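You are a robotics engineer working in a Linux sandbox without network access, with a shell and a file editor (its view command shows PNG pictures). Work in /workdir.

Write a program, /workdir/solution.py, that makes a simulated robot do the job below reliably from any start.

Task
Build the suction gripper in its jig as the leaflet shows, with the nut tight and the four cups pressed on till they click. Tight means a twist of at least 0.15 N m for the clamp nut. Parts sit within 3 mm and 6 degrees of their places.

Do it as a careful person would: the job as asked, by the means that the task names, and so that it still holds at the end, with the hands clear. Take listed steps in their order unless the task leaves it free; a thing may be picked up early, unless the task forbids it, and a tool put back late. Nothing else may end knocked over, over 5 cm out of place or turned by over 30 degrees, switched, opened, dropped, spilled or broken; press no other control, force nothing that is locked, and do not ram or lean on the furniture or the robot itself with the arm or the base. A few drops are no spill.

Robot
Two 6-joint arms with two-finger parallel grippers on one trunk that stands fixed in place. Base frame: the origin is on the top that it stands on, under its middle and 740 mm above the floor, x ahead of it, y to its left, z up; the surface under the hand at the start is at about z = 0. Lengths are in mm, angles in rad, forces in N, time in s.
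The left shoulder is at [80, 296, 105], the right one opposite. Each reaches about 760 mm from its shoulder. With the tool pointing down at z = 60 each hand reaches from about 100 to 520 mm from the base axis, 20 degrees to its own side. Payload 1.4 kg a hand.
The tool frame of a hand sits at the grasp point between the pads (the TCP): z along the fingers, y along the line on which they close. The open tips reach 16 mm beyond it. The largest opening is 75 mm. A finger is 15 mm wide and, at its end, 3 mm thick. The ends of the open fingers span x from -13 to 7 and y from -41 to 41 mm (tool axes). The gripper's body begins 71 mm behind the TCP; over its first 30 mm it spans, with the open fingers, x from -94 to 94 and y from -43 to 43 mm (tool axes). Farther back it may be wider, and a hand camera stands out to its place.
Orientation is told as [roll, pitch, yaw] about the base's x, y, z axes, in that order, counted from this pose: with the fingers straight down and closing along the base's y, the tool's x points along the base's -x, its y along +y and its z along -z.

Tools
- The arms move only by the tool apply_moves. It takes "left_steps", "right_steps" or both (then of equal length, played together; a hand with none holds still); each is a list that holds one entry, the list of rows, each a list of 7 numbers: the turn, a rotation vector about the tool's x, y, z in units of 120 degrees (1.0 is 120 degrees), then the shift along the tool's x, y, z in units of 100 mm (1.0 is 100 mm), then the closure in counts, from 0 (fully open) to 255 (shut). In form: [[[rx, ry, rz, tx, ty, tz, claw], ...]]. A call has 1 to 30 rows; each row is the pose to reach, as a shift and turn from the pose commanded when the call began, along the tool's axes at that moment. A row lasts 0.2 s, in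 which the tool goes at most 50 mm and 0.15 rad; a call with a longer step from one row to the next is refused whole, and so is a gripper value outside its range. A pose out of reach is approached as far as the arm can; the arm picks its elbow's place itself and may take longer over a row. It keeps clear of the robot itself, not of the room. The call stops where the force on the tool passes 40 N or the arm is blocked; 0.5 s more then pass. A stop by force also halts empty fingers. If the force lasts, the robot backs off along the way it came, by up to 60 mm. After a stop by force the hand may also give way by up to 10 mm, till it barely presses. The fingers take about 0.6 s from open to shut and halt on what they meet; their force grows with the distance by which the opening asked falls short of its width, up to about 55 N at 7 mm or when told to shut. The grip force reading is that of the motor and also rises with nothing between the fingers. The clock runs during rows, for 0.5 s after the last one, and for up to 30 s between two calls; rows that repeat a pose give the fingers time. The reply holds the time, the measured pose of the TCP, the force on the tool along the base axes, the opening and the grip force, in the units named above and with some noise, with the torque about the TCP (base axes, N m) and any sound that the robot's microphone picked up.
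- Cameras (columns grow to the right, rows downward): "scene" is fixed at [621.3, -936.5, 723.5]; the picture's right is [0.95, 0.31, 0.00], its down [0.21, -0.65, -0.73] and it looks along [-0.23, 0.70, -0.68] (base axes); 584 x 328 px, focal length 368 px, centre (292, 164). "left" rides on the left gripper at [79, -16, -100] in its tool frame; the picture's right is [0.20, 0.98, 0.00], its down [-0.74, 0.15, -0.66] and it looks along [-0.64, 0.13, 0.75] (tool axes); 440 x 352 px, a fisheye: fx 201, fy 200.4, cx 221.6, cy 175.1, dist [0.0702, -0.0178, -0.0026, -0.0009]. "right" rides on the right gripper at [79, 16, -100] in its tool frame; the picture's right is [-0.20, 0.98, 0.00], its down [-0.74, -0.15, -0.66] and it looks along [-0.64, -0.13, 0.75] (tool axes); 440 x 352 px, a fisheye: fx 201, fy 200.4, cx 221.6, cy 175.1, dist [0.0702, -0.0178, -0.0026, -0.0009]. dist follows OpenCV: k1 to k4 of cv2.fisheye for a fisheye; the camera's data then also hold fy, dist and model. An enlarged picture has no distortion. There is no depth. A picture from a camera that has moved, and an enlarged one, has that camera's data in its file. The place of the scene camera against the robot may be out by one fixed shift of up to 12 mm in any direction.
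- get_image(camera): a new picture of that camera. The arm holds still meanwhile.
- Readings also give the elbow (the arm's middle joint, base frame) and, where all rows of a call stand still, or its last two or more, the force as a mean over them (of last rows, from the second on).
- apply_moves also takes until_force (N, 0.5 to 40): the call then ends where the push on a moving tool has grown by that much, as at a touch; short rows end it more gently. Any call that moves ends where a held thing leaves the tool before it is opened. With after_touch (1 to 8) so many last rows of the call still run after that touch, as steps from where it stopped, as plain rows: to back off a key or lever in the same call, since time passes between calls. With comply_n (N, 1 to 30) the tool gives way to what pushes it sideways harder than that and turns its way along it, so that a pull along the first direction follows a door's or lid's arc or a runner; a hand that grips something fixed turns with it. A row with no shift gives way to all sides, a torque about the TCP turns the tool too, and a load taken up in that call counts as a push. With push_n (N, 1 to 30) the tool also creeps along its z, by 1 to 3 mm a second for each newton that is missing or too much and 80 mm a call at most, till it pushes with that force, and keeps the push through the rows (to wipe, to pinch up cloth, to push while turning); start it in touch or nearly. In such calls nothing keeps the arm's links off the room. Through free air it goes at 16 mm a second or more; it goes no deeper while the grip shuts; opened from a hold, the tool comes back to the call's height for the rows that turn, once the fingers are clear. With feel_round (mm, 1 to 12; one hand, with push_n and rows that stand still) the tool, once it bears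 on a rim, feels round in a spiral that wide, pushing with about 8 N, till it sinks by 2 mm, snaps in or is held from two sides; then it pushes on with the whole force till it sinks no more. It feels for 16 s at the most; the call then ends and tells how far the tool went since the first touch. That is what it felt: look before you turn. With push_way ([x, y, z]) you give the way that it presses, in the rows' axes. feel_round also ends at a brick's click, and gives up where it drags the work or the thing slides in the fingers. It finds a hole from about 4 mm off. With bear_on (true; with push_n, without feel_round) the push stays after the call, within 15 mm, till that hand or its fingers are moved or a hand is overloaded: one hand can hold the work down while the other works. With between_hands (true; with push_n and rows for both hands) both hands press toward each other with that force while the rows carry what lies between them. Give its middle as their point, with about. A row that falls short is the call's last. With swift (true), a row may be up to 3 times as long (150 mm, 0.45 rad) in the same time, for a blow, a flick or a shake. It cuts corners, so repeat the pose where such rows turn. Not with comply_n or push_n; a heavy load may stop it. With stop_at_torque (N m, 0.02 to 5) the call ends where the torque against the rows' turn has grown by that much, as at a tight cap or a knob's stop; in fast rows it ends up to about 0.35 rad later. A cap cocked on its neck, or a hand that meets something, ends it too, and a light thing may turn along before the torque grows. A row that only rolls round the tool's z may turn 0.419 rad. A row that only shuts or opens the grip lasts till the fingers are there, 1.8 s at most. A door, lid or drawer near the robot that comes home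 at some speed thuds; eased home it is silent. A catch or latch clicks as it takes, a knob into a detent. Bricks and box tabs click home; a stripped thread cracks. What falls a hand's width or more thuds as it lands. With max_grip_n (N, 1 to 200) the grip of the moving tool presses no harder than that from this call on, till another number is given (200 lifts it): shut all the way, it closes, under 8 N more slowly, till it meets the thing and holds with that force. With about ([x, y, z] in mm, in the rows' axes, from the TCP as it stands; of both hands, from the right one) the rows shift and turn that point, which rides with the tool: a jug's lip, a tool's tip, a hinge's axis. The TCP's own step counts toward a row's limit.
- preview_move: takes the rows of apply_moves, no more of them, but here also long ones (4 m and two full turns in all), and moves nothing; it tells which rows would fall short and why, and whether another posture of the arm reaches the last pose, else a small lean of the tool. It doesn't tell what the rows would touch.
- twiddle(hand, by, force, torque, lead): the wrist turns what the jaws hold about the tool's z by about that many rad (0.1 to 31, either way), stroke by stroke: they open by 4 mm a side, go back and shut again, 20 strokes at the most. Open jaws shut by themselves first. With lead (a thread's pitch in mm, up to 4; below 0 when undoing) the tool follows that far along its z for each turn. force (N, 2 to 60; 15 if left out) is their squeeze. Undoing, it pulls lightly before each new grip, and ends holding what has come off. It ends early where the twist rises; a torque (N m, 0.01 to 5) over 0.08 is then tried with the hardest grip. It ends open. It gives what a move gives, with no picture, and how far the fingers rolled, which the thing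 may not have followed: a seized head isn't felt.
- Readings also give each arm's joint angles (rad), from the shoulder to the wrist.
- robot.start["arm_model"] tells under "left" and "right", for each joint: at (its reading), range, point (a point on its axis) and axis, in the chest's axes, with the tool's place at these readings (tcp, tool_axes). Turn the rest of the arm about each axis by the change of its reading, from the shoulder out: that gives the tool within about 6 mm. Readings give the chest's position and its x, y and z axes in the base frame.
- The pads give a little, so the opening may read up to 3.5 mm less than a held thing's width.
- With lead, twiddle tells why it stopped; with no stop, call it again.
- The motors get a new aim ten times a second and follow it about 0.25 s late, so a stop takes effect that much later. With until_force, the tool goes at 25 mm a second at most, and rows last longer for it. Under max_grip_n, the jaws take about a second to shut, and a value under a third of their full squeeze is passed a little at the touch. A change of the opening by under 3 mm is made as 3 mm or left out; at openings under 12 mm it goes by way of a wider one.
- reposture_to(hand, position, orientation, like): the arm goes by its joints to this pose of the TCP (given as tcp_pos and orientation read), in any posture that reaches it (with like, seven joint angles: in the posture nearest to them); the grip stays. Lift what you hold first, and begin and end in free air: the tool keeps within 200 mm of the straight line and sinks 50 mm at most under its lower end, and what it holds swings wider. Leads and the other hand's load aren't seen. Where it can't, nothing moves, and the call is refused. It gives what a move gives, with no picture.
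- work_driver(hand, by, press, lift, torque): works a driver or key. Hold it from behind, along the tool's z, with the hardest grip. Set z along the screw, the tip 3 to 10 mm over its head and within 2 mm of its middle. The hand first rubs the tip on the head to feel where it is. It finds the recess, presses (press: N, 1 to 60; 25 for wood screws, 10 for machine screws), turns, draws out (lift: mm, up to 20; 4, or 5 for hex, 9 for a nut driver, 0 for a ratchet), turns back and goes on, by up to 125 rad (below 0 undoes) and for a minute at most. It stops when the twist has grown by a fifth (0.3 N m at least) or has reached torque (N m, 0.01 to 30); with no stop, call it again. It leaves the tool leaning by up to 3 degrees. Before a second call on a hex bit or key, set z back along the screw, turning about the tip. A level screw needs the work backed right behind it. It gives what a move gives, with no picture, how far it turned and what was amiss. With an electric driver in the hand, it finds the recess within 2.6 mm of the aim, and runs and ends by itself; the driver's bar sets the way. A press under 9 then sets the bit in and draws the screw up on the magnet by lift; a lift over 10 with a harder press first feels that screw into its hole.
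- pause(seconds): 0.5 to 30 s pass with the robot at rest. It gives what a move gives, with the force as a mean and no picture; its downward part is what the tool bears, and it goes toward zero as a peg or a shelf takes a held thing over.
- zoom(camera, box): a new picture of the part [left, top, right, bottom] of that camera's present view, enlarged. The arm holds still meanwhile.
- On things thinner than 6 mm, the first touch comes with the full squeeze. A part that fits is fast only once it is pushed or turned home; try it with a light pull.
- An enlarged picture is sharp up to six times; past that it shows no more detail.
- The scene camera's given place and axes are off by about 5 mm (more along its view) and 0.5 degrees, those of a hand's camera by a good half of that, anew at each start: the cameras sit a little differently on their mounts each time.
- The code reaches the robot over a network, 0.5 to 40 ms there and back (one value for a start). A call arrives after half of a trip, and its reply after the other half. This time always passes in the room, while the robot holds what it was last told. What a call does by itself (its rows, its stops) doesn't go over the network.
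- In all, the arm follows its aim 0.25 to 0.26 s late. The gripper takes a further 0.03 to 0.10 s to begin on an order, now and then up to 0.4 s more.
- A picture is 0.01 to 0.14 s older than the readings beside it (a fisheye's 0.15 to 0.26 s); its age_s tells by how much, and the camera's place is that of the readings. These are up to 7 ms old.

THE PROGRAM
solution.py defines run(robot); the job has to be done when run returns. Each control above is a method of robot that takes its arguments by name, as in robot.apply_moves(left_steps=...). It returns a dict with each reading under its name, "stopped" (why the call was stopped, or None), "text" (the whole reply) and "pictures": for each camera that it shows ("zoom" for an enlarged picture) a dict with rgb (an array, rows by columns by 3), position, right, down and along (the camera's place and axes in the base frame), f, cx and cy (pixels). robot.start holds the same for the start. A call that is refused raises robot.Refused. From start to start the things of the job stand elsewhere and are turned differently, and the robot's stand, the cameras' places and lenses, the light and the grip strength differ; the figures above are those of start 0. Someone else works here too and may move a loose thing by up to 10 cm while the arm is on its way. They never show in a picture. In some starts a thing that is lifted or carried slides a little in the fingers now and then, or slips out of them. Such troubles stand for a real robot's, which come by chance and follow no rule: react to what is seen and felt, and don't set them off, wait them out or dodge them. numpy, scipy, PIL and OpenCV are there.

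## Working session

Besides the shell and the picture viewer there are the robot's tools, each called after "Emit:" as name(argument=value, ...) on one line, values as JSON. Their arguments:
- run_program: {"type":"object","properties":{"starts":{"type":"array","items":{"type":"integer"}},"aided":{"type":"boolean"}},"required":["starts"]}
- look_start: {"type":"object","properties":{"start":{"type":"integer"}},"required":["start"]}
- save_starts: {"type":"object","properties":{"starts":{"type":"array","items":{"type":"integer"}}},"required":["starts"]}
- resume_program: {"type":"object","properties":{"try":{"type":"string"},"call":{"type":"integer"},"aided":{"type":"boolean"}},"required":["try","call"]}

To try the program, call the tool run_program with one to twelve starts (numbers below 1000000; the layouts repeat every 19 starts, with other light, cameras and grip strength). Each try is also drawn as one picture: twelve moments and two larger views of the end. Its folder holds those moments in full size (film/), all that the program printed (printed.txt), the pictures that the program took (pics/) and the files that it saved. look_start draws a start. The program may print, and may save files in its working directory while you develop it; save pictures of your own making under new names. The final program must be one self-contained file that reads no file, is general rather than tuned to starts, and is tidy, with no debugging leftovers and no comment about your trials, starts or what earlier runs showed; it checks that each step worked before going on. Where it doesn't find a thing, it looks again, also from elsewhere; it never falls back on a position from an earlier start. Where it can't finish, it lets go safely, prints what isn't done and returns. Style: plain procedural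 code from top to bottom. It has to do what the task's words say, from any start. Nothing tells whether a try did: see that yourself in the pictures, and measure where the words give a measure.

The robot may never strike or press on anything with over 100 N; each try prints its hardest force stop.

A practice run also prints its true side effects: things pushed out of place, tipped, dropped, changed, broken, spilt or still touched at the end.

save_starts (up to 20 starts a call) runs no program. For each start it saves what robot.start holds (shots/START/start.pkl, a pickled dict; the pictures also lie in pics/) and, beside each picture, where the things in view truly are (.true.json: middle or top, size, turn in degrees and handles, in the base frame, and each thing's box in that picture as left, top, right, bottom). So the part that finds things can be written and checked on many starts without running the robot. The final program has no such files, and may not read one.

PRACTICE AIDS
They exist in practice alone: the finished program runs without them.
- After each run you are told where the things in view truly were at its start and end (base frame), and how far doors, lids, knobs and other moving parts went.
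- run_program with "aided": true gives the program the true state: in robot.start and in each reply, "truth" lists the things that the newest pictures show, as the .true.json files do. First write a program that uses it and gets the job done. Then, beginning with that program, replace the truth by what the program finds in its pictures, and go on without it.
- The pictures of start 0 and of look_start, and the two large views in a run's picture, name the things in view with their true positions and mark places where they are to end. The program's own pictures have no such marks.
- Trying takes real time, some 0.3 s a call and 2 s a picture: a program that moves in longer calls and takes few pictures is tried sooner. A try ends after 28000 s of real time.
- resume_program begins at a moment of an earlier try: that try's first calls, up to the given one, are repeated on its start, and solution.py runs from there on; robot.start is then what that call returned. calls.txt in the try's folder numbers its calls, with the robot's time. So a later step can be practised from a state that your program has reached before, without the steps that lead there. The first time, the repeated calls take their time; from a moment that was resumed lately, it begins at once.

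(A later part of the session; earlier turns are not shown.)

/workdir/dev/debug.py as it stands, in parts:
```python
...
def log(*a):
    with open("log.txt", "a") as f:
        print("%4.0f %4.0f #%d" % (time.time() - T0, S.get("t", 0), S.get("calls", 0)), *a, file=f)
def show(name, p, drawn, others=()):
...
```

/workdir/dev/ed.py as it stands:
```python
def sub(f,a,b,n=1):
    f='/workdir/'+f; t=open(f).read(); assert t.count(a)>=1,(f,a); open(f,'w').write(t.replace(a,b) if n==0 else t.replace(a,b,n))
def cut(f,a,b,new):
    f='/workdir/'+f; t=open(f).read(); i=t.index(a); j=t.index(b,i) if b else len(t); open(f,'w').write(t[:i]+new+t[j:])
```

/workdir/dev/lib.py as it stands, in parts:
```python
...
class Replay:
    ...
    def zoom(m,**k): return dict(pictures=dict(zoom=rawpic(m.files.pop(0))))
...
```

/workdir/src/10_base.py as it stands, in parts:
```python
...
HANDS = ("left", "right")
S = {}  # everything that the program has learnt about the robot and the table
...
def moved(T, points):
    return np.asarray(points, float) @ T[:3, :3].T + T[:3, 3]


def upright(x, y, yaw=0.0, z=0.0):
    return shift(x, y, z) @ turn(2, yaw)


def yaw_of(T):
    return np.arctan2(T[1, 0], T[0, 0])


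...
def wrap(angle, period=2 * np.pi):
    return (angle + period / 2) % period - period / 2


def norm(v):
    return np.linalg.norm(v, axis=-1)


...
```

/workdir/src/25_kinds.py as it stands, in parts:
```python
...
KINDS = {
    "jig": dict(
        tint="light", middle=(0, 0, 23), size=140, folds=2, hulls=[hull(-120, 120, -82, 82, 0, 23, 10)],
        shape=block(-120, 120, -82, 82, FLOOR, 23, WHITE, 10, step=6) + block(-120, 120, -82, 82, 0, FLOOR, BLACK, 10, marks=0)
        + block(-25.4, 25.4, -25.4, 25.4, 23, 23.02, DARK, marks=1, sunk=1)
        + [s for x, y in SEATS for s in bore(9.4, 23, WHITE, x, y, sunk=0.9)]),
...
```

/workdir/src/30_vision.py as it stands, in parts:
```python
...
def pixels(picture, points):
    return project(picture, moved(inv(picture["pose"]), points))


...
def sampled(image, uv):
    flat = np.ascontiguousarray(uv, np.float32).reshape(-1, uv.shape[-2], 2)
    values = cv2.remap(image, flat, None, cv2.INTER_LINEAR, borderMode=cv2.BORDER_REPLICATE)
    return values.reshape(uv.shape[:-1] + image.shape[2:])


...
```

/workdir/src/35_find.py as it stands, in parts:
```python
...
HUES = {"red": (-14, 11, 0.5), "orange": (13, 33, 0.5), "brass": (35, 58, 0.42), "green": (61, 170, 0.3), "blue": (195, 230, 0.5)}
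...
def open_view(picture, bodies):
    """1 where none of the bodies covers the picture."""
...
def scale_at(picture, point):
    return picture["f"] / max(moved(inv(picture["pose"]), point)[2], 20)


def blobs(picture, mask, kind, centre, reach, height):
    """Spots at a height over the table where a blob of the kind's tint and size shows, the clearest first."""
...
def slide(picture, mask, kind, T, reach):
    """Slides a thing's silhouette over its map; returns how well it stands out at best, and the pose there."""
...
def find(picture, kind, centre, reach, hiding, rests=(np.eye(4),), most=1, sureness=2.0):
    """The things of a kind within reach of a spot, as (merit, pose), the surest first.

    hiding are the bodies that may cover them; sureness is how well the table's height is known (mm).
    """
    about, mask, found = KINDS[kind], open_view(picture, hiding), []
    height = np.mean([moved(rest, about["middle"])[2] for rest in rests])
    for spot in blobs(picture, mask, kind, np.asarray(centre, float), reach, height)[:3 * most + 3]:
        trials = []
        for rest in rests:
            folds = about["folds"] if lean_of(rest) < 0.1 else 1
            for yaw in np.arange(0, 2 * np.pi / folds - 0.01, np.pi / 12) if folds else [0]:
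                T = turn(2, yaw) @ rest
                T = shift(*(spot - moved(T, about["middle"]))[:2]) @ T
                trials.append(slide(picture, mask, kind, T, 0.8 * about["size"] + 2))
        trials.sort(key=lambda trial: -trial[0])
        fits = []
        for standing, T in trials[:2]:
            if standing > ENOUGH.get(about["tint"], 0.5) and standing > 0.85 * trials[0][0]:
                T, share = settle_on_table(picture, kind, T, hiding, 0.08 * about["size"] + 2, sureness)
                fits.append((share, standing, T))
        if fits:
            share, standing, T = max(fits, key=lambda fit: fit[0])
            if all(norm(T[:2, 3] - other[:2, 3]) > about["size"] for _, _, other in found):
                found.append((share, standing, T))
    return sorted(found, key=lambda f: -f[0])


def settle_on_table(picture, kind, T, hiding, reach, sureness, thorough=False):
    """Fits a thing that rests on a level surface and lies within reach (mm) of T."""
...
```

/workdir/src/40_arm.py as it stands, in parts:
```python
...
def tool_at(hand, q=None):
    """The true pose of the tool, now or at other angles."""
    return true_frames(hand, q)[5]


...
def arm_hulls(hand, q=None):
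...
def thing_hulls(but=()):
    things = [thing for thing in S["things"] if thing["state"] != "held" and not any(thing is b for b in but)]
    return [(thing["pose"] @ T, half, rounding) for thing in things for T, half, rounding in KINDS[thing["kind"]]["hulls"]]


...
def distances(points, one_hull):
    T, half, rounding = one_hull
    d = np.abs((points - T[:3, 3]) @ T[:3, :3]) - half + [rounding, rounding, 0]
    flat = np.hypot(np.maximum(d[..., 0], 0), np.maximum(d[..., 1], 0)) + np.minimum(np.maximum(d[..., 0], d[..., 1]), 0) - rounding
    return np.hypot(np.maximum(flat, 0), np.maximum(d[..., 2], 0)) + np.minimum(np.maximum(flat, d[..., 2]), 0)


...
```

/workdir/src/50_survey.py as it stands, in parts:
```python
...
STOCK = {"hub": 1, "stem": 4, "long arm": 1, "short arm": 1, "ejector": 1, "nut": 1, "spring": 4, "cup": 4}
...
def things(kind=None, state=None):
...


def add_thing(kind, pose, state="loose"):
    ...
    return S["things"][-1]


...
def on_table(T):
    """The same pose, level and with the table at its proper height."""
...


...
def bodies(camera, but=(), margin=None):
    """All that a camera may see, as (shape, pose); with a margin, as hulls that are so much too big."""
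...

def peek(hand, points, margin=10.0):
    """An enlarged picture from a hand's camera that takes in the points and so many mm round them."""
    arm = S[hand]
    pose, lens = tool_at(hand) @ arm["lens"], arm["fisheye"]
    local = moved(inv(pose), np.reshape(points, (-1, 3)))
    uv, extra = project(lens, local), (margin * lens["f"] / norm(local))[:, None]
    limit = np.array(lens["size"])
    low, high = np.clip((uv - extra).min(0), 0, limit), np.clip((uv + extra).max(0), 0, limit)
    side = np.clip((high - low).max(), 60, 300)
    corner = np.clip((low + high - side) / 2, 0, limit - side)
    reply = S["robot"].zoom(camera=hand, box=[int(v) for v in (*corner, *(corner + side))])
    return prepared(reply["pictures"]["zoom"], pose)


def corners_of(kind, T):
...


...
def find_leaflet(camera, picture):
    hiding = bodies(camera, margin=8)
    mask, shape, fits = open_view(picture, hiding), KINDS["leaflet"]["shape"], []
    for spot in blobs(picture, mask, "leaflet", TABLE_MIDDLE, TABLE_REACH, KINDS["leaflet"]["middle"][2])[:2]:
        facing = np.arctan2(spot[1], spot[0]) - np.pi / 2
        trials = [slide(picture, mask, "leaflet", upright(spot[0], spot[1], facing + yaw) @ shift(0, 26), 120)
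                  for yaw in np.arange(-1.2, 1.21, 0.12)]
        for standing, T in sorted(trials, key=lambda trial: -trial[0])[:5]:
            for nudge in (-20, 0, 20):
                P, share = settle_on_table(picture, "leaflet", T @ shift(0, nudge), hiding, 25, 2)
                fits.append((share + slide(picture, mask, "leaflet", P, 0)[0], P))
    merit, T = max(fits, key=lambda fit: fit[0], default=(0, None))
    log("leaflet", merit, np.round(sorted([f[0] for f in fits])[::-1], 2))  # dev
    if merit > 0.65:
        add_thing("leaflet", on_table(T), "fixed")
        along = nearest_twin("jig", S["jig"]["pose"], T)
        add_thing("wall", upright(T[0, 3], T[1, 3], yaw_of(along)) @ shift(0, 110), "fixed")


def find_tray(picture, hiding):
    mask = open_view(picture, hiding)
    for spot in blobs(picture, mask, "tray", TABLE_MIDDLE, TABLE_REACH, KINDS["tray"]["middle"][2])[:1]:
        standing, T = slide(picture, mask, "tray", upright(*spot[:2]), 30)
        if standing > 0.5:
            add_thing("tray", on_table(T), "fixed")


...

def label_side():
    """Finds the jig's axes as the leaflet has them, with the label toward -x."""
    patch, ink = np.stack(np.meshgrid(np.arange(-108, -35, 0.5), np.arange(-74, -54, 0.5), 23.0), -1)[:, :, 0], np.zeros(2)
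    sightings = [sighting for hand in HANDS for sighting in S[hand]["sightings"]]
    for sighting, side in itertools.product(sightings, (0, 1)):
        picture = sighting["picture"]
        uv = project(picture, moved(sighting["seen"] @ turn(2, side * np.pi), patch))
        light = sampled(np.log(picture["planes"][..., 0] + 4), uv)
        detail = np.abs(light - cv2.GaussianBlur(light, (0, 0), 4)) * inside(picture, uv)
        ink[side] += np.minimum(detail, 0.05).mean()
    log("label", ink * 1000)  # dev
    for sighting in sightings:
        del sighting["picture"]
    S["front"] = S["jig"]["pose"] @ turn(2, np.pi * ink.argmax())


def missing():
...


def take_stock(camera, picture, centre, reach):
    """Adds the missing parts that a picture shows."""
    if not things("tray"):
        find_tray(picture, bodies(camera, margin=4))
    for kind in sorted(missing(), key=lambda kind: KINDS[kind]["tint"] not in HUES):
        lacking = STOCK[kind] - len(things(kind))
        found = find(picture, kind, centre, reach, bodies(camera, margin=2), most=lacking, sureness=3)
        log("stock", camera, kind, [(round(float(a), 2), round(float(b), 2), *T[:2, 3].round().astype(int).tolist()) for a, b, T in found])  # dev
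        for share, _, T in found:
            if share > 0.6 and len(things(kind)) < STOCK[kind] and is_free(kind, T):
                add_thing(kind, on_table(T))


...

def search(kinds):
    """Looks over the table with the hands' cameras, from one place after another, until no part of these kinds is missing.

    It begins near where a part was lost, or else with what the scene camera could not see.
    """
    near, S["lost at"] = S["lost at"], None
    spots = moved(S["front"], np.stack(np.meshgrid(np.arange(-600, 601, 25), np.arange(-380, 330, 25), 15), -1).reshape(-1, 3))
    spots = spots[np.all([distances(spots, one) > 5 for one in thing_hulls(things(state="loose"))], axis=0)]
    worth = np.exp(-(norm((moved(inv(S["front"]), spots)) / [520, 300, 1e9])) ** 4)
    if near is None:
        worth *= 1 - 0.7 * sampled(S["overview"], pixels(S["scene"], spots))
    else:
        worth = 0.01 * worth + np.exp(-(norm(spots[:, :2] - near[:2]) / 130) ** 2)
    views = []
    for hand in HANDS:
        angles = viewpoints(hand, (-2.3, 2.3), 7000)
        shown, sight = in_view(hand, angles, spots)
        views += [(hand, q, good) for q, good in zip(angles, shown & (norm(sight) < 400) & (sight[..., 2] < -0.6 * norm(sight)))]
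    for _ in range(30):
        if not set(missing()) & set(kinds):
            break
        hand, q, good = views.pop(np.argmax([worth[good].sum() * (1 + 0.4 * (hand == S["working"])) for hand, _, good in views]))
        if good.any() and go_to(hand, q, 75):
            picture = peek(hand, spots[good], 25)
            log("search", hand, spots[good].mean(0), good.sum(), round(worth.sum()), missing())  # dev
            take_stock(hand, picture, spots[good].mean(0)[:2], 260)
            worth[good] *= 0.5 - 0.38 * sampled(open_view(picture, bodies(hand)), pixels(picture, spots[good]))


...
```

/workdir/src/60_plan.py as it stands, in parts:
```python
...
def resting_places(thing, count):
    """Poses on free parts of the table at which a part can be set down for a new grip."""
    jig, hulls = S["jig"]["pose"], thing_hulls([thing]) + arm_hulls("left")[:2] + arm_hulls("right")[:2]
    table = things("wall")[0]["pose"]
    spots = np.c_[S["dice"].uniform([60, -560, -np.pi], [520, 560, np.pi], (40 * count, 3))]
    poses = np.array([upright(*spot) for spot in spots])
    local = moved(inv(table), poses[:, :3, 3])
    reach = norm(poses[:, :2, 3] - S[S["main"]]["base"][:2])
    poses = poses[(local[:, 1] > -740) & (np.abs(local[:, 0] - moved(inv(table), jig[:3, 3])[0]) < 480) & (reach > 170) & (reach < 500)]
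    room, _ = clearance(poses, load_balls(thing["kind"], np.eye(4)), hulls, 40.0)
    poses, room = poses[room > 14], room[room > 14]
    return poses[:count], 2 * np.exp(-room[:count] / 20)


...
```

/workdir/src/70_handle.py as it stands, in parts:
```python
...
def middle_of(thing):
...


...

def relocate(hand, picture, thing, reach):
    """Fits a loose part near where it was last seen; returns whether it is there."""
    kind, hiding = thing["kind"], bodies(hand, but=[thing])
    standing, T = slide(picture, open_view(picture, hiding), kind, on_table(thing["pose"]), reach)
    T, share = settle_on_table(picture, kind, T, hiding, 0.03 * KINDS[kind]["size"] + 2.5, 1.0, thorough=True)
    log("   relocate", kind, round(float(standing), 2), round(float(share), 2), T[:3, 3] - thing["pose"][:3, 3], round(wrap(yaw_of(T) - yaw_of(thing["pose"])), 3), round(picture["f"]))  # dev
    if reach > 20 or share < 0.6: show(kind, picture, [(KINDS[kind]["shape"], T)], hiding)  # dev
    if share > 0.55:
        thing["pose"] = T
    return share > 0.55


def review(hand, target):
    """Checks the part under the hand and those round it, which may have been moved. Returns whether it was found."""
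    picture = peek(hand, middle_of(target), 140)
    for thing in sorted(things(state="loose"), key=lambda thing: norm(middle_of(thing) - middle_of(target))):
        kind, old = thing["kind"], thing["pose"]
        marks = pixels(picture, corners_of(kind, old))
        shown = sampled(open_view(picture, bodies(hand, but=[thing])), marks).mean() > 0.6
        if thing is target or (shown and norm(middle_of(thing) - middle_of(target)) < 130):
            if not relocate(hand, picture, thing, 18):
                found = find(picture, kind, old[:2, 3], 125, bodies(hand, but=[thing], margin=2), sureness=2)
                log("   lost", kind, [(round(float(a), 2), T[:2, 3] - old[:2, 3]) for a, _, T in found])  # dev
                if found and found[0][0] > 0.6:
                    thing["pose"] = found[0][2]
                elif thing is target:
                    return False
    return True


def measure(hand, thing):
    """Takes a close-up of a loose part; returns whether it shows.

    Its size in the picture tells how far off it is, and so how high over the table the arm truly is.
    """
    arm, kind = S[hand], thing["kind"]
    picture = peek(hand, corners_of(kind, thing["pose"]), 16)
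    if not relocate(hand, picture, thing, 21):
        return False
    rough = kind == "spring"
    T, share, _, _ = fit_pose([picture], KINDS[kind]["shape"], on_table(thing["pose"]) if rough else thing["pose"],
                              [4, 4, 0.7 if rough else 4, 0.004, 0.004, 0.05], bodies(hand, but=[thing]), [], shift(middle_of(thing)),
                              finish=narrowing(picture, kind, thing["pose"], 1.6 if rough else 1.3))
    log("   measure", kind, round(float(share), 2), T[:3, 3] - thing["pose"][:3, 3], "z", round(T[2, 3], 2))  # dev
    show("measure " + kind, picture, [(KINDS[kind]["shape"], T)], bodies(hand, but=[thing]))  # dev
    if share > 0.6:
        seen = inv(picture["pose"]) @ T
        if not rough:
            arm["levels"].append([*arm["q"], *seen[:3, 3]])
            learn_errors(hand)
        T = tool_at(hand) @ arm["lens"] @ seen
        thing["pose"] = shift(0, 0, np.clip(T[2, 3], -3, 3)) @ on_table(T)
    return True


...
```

View /workdir/runs/037_start39/film.png

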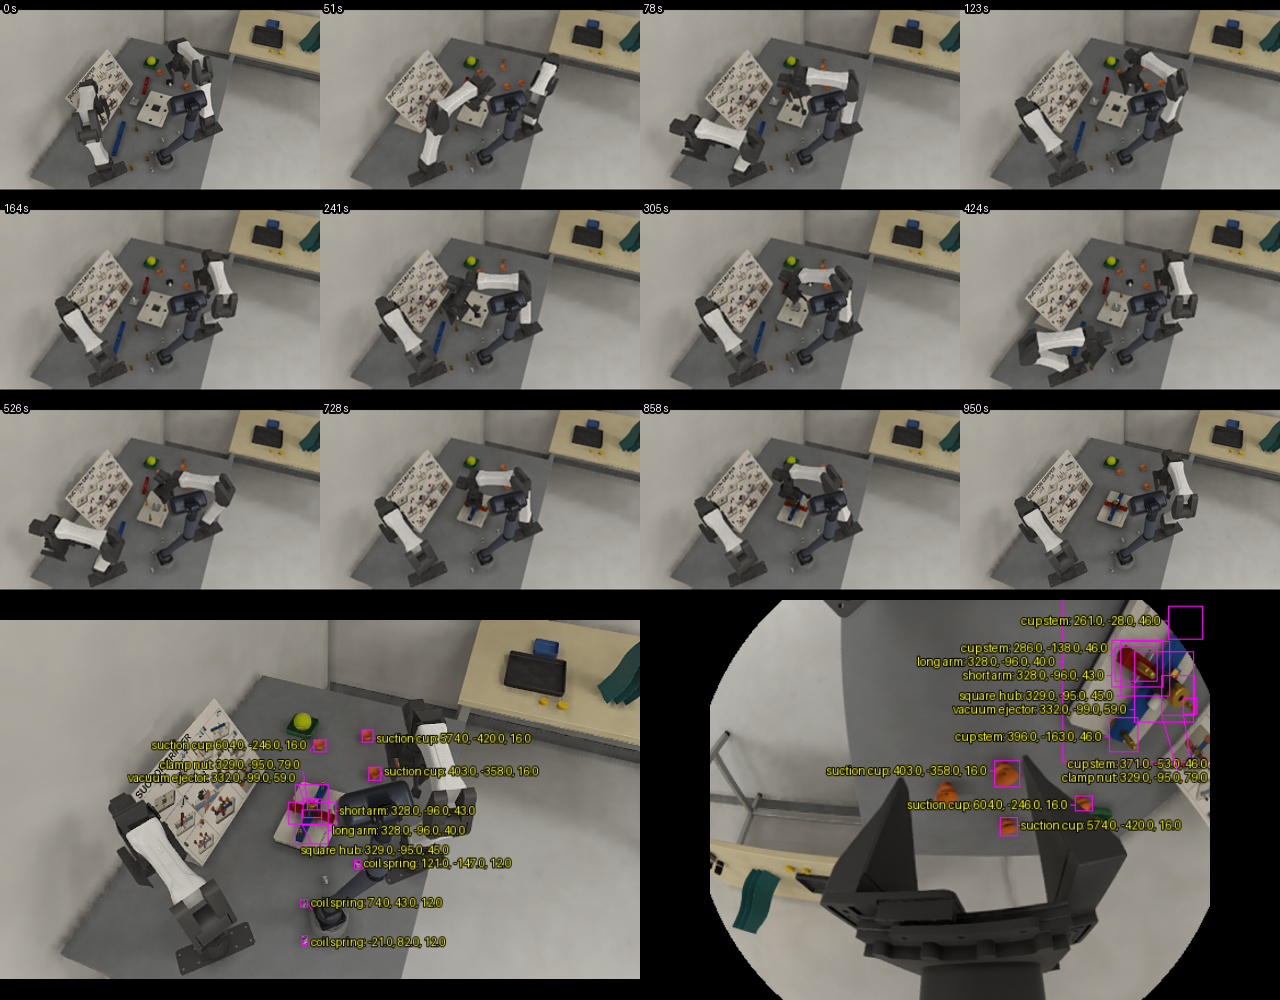

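```bash
cd /workdir && python3 - <<'E'
exec(open('dev/ed.py').read())
f='src/50_survey.py'
sub(f,'''def peek(hand, points, margin=10.0):
    """An enlarged picture from a hand's camera that takes in the points and so many mm round them."""
    arm = S[hand]
    pose, lens = tool_at(hand) @ arm["lens"], arm["fisheye"]
''','''def peek(camera, points, margin=10.0):
    """An enlarged picture that takes in the points and so many mm round them."""
    lens = S["scene"] if camera == "scene" else S[camera]["fisheye"]
    pose = S["scene error"] @ lens["told"] if camera == "scene" else tool_at(camera) @ S[camera]["lens"]
''')
sub(f,'zoom(camera=hand, box','zoom(camera=camera, box')
cut(f,'def take_stock','def search','''def refit(picture, kind, T, hiding, reach):
    """Fits a part that rests within reach (mm) of T. Returns how well it stands out, how well it fits, and its pose."""
    standing, T = slide(picture, open_view(picture, hiding), kind, T, reach)
    T, share = settle_on_table(picture, kind, T, hiding, 0.03 * KINDS[kind]["size"] + 2.5, 1.0, thorough=True)
    return standing, share, T


def spot(camera, picture, kind, centre, reach, most, but=()):
    """The poses of up to most parts of a kind that a picture shows; a close-up settles what is doubtful."""
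    found = find(picture, kind, centre, reach, bodies(camera, but, margin=2), most=most, sureness=3)
    log("stock", camera, kind, [(round(float(a), 2), round(float(b), 2), *T[:2, 3].round().astype(int).tolist()) for a, b, T in found])  # dev
    found, poses = [f for f in found if is_free(kind, f[2], but)], []
    if kind == "spring":  # its wire is too fine to show from afar
        found = sorted([(0.5, standing, T) for _, standing, T in found if standing > 0.3], key=lambda f: -f[1])
    for share, _, T in found[:most + 2]:
        if 0.35 < share < 0.7 and len(poses) < most:
            _, share, T = refit(peek(camera, corners_of(kind, T), 25), kind, on_table(T), bodies(camera, but), 10)
            log("   close-up", kind, round(float(share), 2), T[:2, 3])  # dev
        if share > 0.6:
            poses.append(on_table(T))
    return poses[:most]


def take_stock(camera, picture, centre, reach):
    """Adds the missing parts that a picture shows."""
    if not things("tray"):
        find_tray(picture, bodies(camera, margin=4))
    for kind in sorted(missing(), key=lambda kind: KINDS[kind]["tint"] not in HUES):
        for T in spot(camera, picture, kind, centre, reach, STOCK[kind] - len(things(kind))):
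            if is_free(kind, T):
                add_thing(kind, T)


def is_free(kind, T, but=()):
    """Whether a thing could stand there, beside all else that is known."""
    centre = moved(T, KINDS[kind]["middle"])[None]
    return all(distances(centre, one)[0] > 3 for one in thing_hulls(but) + arm_hulls("left")[:2] + arm_hulls("right")[:2])


''')
sub(f,'for spot in blobs(picture, mask, "leaflet"','for blob in blobs(picture, mask, "leaflet"')
sub(f,'np.arctan2(spot[1], spot[0])','np.arctan2(blob[1], blob[0])')
sub(f,'upright(spot[0], spot[1], facing + yaw)','upright(*blob[:2], facing + yaw)')
sub(f,'for spot in blobs(picture, mask, "tray"','for blob in blobs(picture, mask, "tray"')
sub(f,'upright(*spot[:2]), 30)','upright(*blob[:2]), 30)')
sub(f,'''    label_side()
''','''    things("mast")[0]["pose"] = upright(*np.mean([S[hand]["errors"][7:9] for hand in HANDS], axis=0))
    label_side()
''')
f='src/70_handle.py'
cut(f,'def relocate','def measure','''def relocate(hand, picture, thing, reach):
    """Fits a loose part near where it was last seen; returns whether it is there."""
    kind, hiding = thing["kind"], bodies(hand, but=[thing])
    standing, share, T = refit(picture, kind, on_table(thing["pose"]), hiding, reach)
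    log("   relocate", kind, round(float(standing), 2), round(float(share), 2), T[:3, 3] - thing["pose"][:3, 3], round(wrap(yaw_of(T) - yaw_of(thing["pose"])), 3), round(picture["f"]))  # dev
    if reach > 20 or share < 0.6: show(kind, picture, [(KINDS[kind]["shape"], T)], hiding)  # dev
    there = share > 0.55 or (kind == "spring" and standing > 0.3 and scale_at(picture, T[:3, 3]) < 2)
    if there:
        thing["pose"] = T
    return there


def review(hand, target):
    """Checks the part under the hand and those round it, which may have been moved. Returns whether it was found."""
    picture = peek(hand, middle_of(target), 140)
    for thing in sorted(things(state="loose"), key=lambda thing: norm(middle_of(thing) - middle_of(target))):
        kind, old = thing["kind"], thing["pose"]
        marks = pixels(picture, corners_of(kind, old))
        shown = sampled(open_view(picture, bodies(hand, but=[thing])), marks).mean() > 0.6
        if thing is target or (shown and norm(middle_of(thing) - middle_of(target)) < 130):
            if not relocate(hand, picture, thing, 18):
                found = spot(hand, picture, kind, old[:2, 3], 125, 1, [thing])
                log("   lost", kind, [T[:2, 3] - old[:2, 3] for T in found])  # dev
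                if found:
                    thing["pose"] = found[0]
                elif thing is target:
                    return False
    return True


''')
sub('src/60_plan.py','np.array([upright(*spot) for spot in spots])','np.array([upright(*place) for place in spots])')
sub('src/35_find.py','for spot in blobs(','for blob in blobs(')
sub('src/35_find.py','(spot - moved(T, about["middle"]))','(blob - moved(T, about["middle"]))')
E
grep "errors" runs/037_start{39,40,41}/log.txt | sed 's/  */ /g; s/\[ /[/g' | cut -d' ' -f5- | cut -c1-150; grep "sight jig\|views\|lens\|add jig" runs/037_start51/log.txt | sed 's/  */ /g; s/\[ /[/g; s/^ //' | cut -d' ' -f3- | cut -c1-120; ls runs/037_start51/v*
```

```text
left errors [-4.12 -7.21 7.52 10.32 -15.44 28.1 ] [-0.14 7.09 -14.86 -0.73 13.84 -8.57 -0.5 -0.8 -1.79 -4.33 0.48 -2.71 -1.05] rms 0.645723021720452 7
right errors [-2.37 5.69 1.51 28.07 -35.73 52.36] [-0.18 10.92 -18.98 -5.02 -8.19 -16.81 -0.35 -0.4 3.5 -2.61 11.41 -3.25 -0.89] rms 0.813689389461557
left errors [1.2 -1.2 0.38 -4.44 1.63 38.79] [-0.39 12.98 -1.65 -4.51 6.57 -4.63 0.13 -1.38 3.12 -6.36 1.24 2.34 3.84] rms 0.9317795573944153 7
right errors [12.72 0.03 -14.14 43.8 28.52 -11.3 ] [-0.07 20.36 3.46 -6.21 -4.77 -3.92 1.41 3.55 0.29 -5.63 3.87 -1.96 -3.08] rms 0.5882947943913012 1
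left errors [9.28 -6.23 2.38 -21.06 21.18 -37.94] [-0.28 -5.16 -3.38 -1.47 12.76 -1.08 1.02 -2.02 3.55 -4.7 -1.66 1.99 0.92] rms 0.8750161958021336 7
right errors [1.73 -7.42 -3.45 -46. 15.88 42.81] [-0.27 -10.75 -4.4 -2.47 1.28 -0.36 0.19 -2.19 5.23 -3.52 0.34 -0.8 1.38] rms 0.77974259429806 10
#16 add jig [375.4 -211.49 0. ] 134.77337231348892
#16 views 184
#21 sight jig left 0.14 37 455 [70.03 32.65 6.97 25.96 15.88 -1295.34] [0.39 1.11 0.97 6.63 9.04 8.26]
#24 sight jig left 0.22 70 290 [25.11 27.06 6.18 -64.98 -50.59 -1512.72] [1.36 0.75 1.22 8.61 6.17 3.59]
#27 sight jig left 0.6 189 331 [-12.41 18.79 25.69 8.61 71.69 74.37] [0.57 0.76 0.65 3.6 3.16 3.07]
#30 sight jig left 0.12 27 356 [-178.15 26.96 10.73 12.64 29.51 396.85] [3.53 3.21 2.27 22.13 16.38 26.64]
#32 sight jig left 0.14 32 257 [53.38 29.82 10.83 -9.36 -29.26 22.83] [1.21 0.42 0.79 14.86 8.27 5.59]
#34 sight jig left 0.22 65 390 [0.26 37.74 -22.42 -32.08 40.5 1630.11] [0.23 0.9 0.67 5.99 6.98 4.71]
#36 sight jig left 1.0 259 301 [-8.78 0.04 23.49 29.57 57.97 62.66] [0.22 0.2 0.33 2.65 1.82 1.29]
#36 lens left [0.39 0.7 0.61 0.71 0.71 0.69 0.69 0.69 0.71] 0.6639784946236559 [0.81 1.43 -1.41 -3.91 0.48 0.93]
#36 sight jig left 0.51 132 455 [-0.09 10.33 5.89 17.82 19.55 9.86] [1.24 0.59 1.07 6.33 4.16 5.68]
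#36 sight jig left 0.58 183 290 [-0.01 4.09 3.79 40.66 3.22 -8.21] [0.28 0.56 0.53 3.58 2.52 1.8 ]
#36 sight jig left 0.59 185 331 [1.3 -5.16 8.81 42.45 -1. -9.41] [0.62 0.89 0.83 4.25 3.42 2.96]
#36 sight jig left 0.37 88 356 [2.71 -11.12 10.65 29.51 26.46 3.86] [0.85 1.19 1.1 9.12 5.41 6.33]
#36 sight jig left 1.0 251 257 [-0.25 12.24 7.85 20.87 23.98 13.46] [0.22 0.07 0.16 2. 1.45 1.19]
#36 sight jig left 0.25 65 390 [6.5 3.1 8.53 21.15 23.66 -1.05] [1.01 0.78 2.51 10.97 19.24 7.26]
#36 sight jig left 1.0 259 301 [-0.03 0.05 -0.07 0.36 0.47 0.32] [0.22 0.2 0.33 2.65 1.82 1.29]
runs/037_start51/v0021_jig.jpg
runs/037_start51/v0024_jig.jpg
runs/037_start51/v0027_jig.jpg
runs/037_start51/v0030_jig.jpg
runs/037_start51/v0032_jig.jpg
runs/037_start51/v0034_jig.jpg
runs/037_start51/v0036_jig.jpg
runs/037_start51/v0036_lens.jpg
```

```bash
cd /workdir && wc -l src/*.py && cat build.py && cat dev/t_a.py && cat dev/debug.py
```

```text
   134 src/10_base.py
    72 src/20_shapes.py
    91 src/25_kinds.py
   204 src/30_vision.py
   141 src/35_find.py
   369 src/40_arm.py
   418 src/50_survey.py
   132 src/60_plan.py
   278 src/70_handle.py
    65 src/75_fasten.py
    61 src/80_job.py
  1965 total
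import glob,sys,re
mode=sys.argv[1] if len(sys.argv)>1 else 'dev'
text=''.join(open(f).read() for f in sorted(glob.glob('/workdir/src/*.py')))
if mode=='final':
    text=''.join(l for l in text.splitlines(True) if not l.rstrip().endswith('# dev'))
else:
    text+=open('/workdir/dev/debug.py').read()
    for f in sys.argv[2:]: text+='\n\n'+open(f).read()
compile(text,'solution.py','exec')
open('/workdir/solution.py','w').write(text)
print(len(text.splitlines()),'lines')
def run(robot):
    begin(Counted(robot))
    S["strict"] = 1
    print(survey(), missing())
    try:
        for n, (kind, seat) in enumerate(seats()):
            checkpoint("before %d %s" % (n, kind))
            if not bring(kind, seat):
                print("failed", n, kind); break
        else: print("ALL DONE")
    except Stop: print("stopped", n, kind)
    checkpoint("end")
    for hand in HANDS:
        if not S[hand]["load"]: travel(hand, S[hand]["rest"], 75)
    S["robot"].get_image(camera="scene")


np.set_printoptions(precision=2, suppress=True, linewidth=250)
import time, pickle
T0 = time.time()
def log(*a):
    with open("log.txt", "a") as f:
        print("%4.0f %4.0f #%d" % (time.time() - T0, S.get("t", 0), S.get("calls", 0)), *a, file=f)
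def show(name, p, drawn, others=()):
    im = (255 * (np.clip(p["rgb"], 0, 255) / 255.) ** 0.65).astype(np.uint8)
    for i, (sh, T) in enumerate(drawn):
        pts, n, ch = outline(p, sh, T, list(others) + [b for j, b in enumerate(drawn) if j != i], 400, True)
        if not len(pts): continue
        uv = pixels(p, moved(T, pts)); off, st = matches(p, uv, n, None, 2.5)
        for u, o, s in zip(uv, off, st):
            cv2.circle(im, tuple((u * 16).round().astype(int)), 13, (0, 255, 0) if abs(o) < 1.2 and s > 1.8 else (255, 0, 255), -1, cv2.LINE_AA, 4)
    cv2.putText(im, "#%d %s" % (S.get("calls", 0), name), (4, 14), 0, .5, (255, 255, 0))
    cv2.imwrite("v%04d_%s.jpg" % (S.get("calls", 0), name.replace(" ", "_")), im[..., ::-1])
def data(*a):
    with open("data.pkl", "ab") as f: pickle.dump((S.get("calls", 0),) + a, f)
def milli(T): return vector(T) * [1, 1, 1, 1000, 1000, 1000]
def resume(robot, file):
    S.update(pickle.load(open(file, "rb"))); S["robot"] = Counted(robot)
def checkpoint(name):
    pickle.dump({k: v for k, v in S.items() if k != "robot"}, open("state_%04d.pkl" % S.get("calls", 0), "wb"))
    log("checkpoint", name)
class Counted:
    def __init__(self, robot): self.robot = robot; self.start = robot.start; self.Refused = robot.Refused
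    def __getattr__(self, name):
        def call(**k):
            r = getattr(self.robot, name)(**k)
            S["calls"] = S.get("calls", 0) + 1
            if r.get("truth"): S["truth"] = r["truth"]
            if name in ("zoom", "get_image"):
                self.n = self.__dict__.get("n", 0) + 1
                light = {k: ({a: b for a, b in v.items() if a != "fisheye"} if k in HANDS else v) for k, v in S.items() if k not in ("robot", "scene", "heard")}
                pickle.dump((self.n, light), open("meta_%04d.pkl" % S["calls"], "wb"))
            return r
        return call
class Stop(Exception): pass
```

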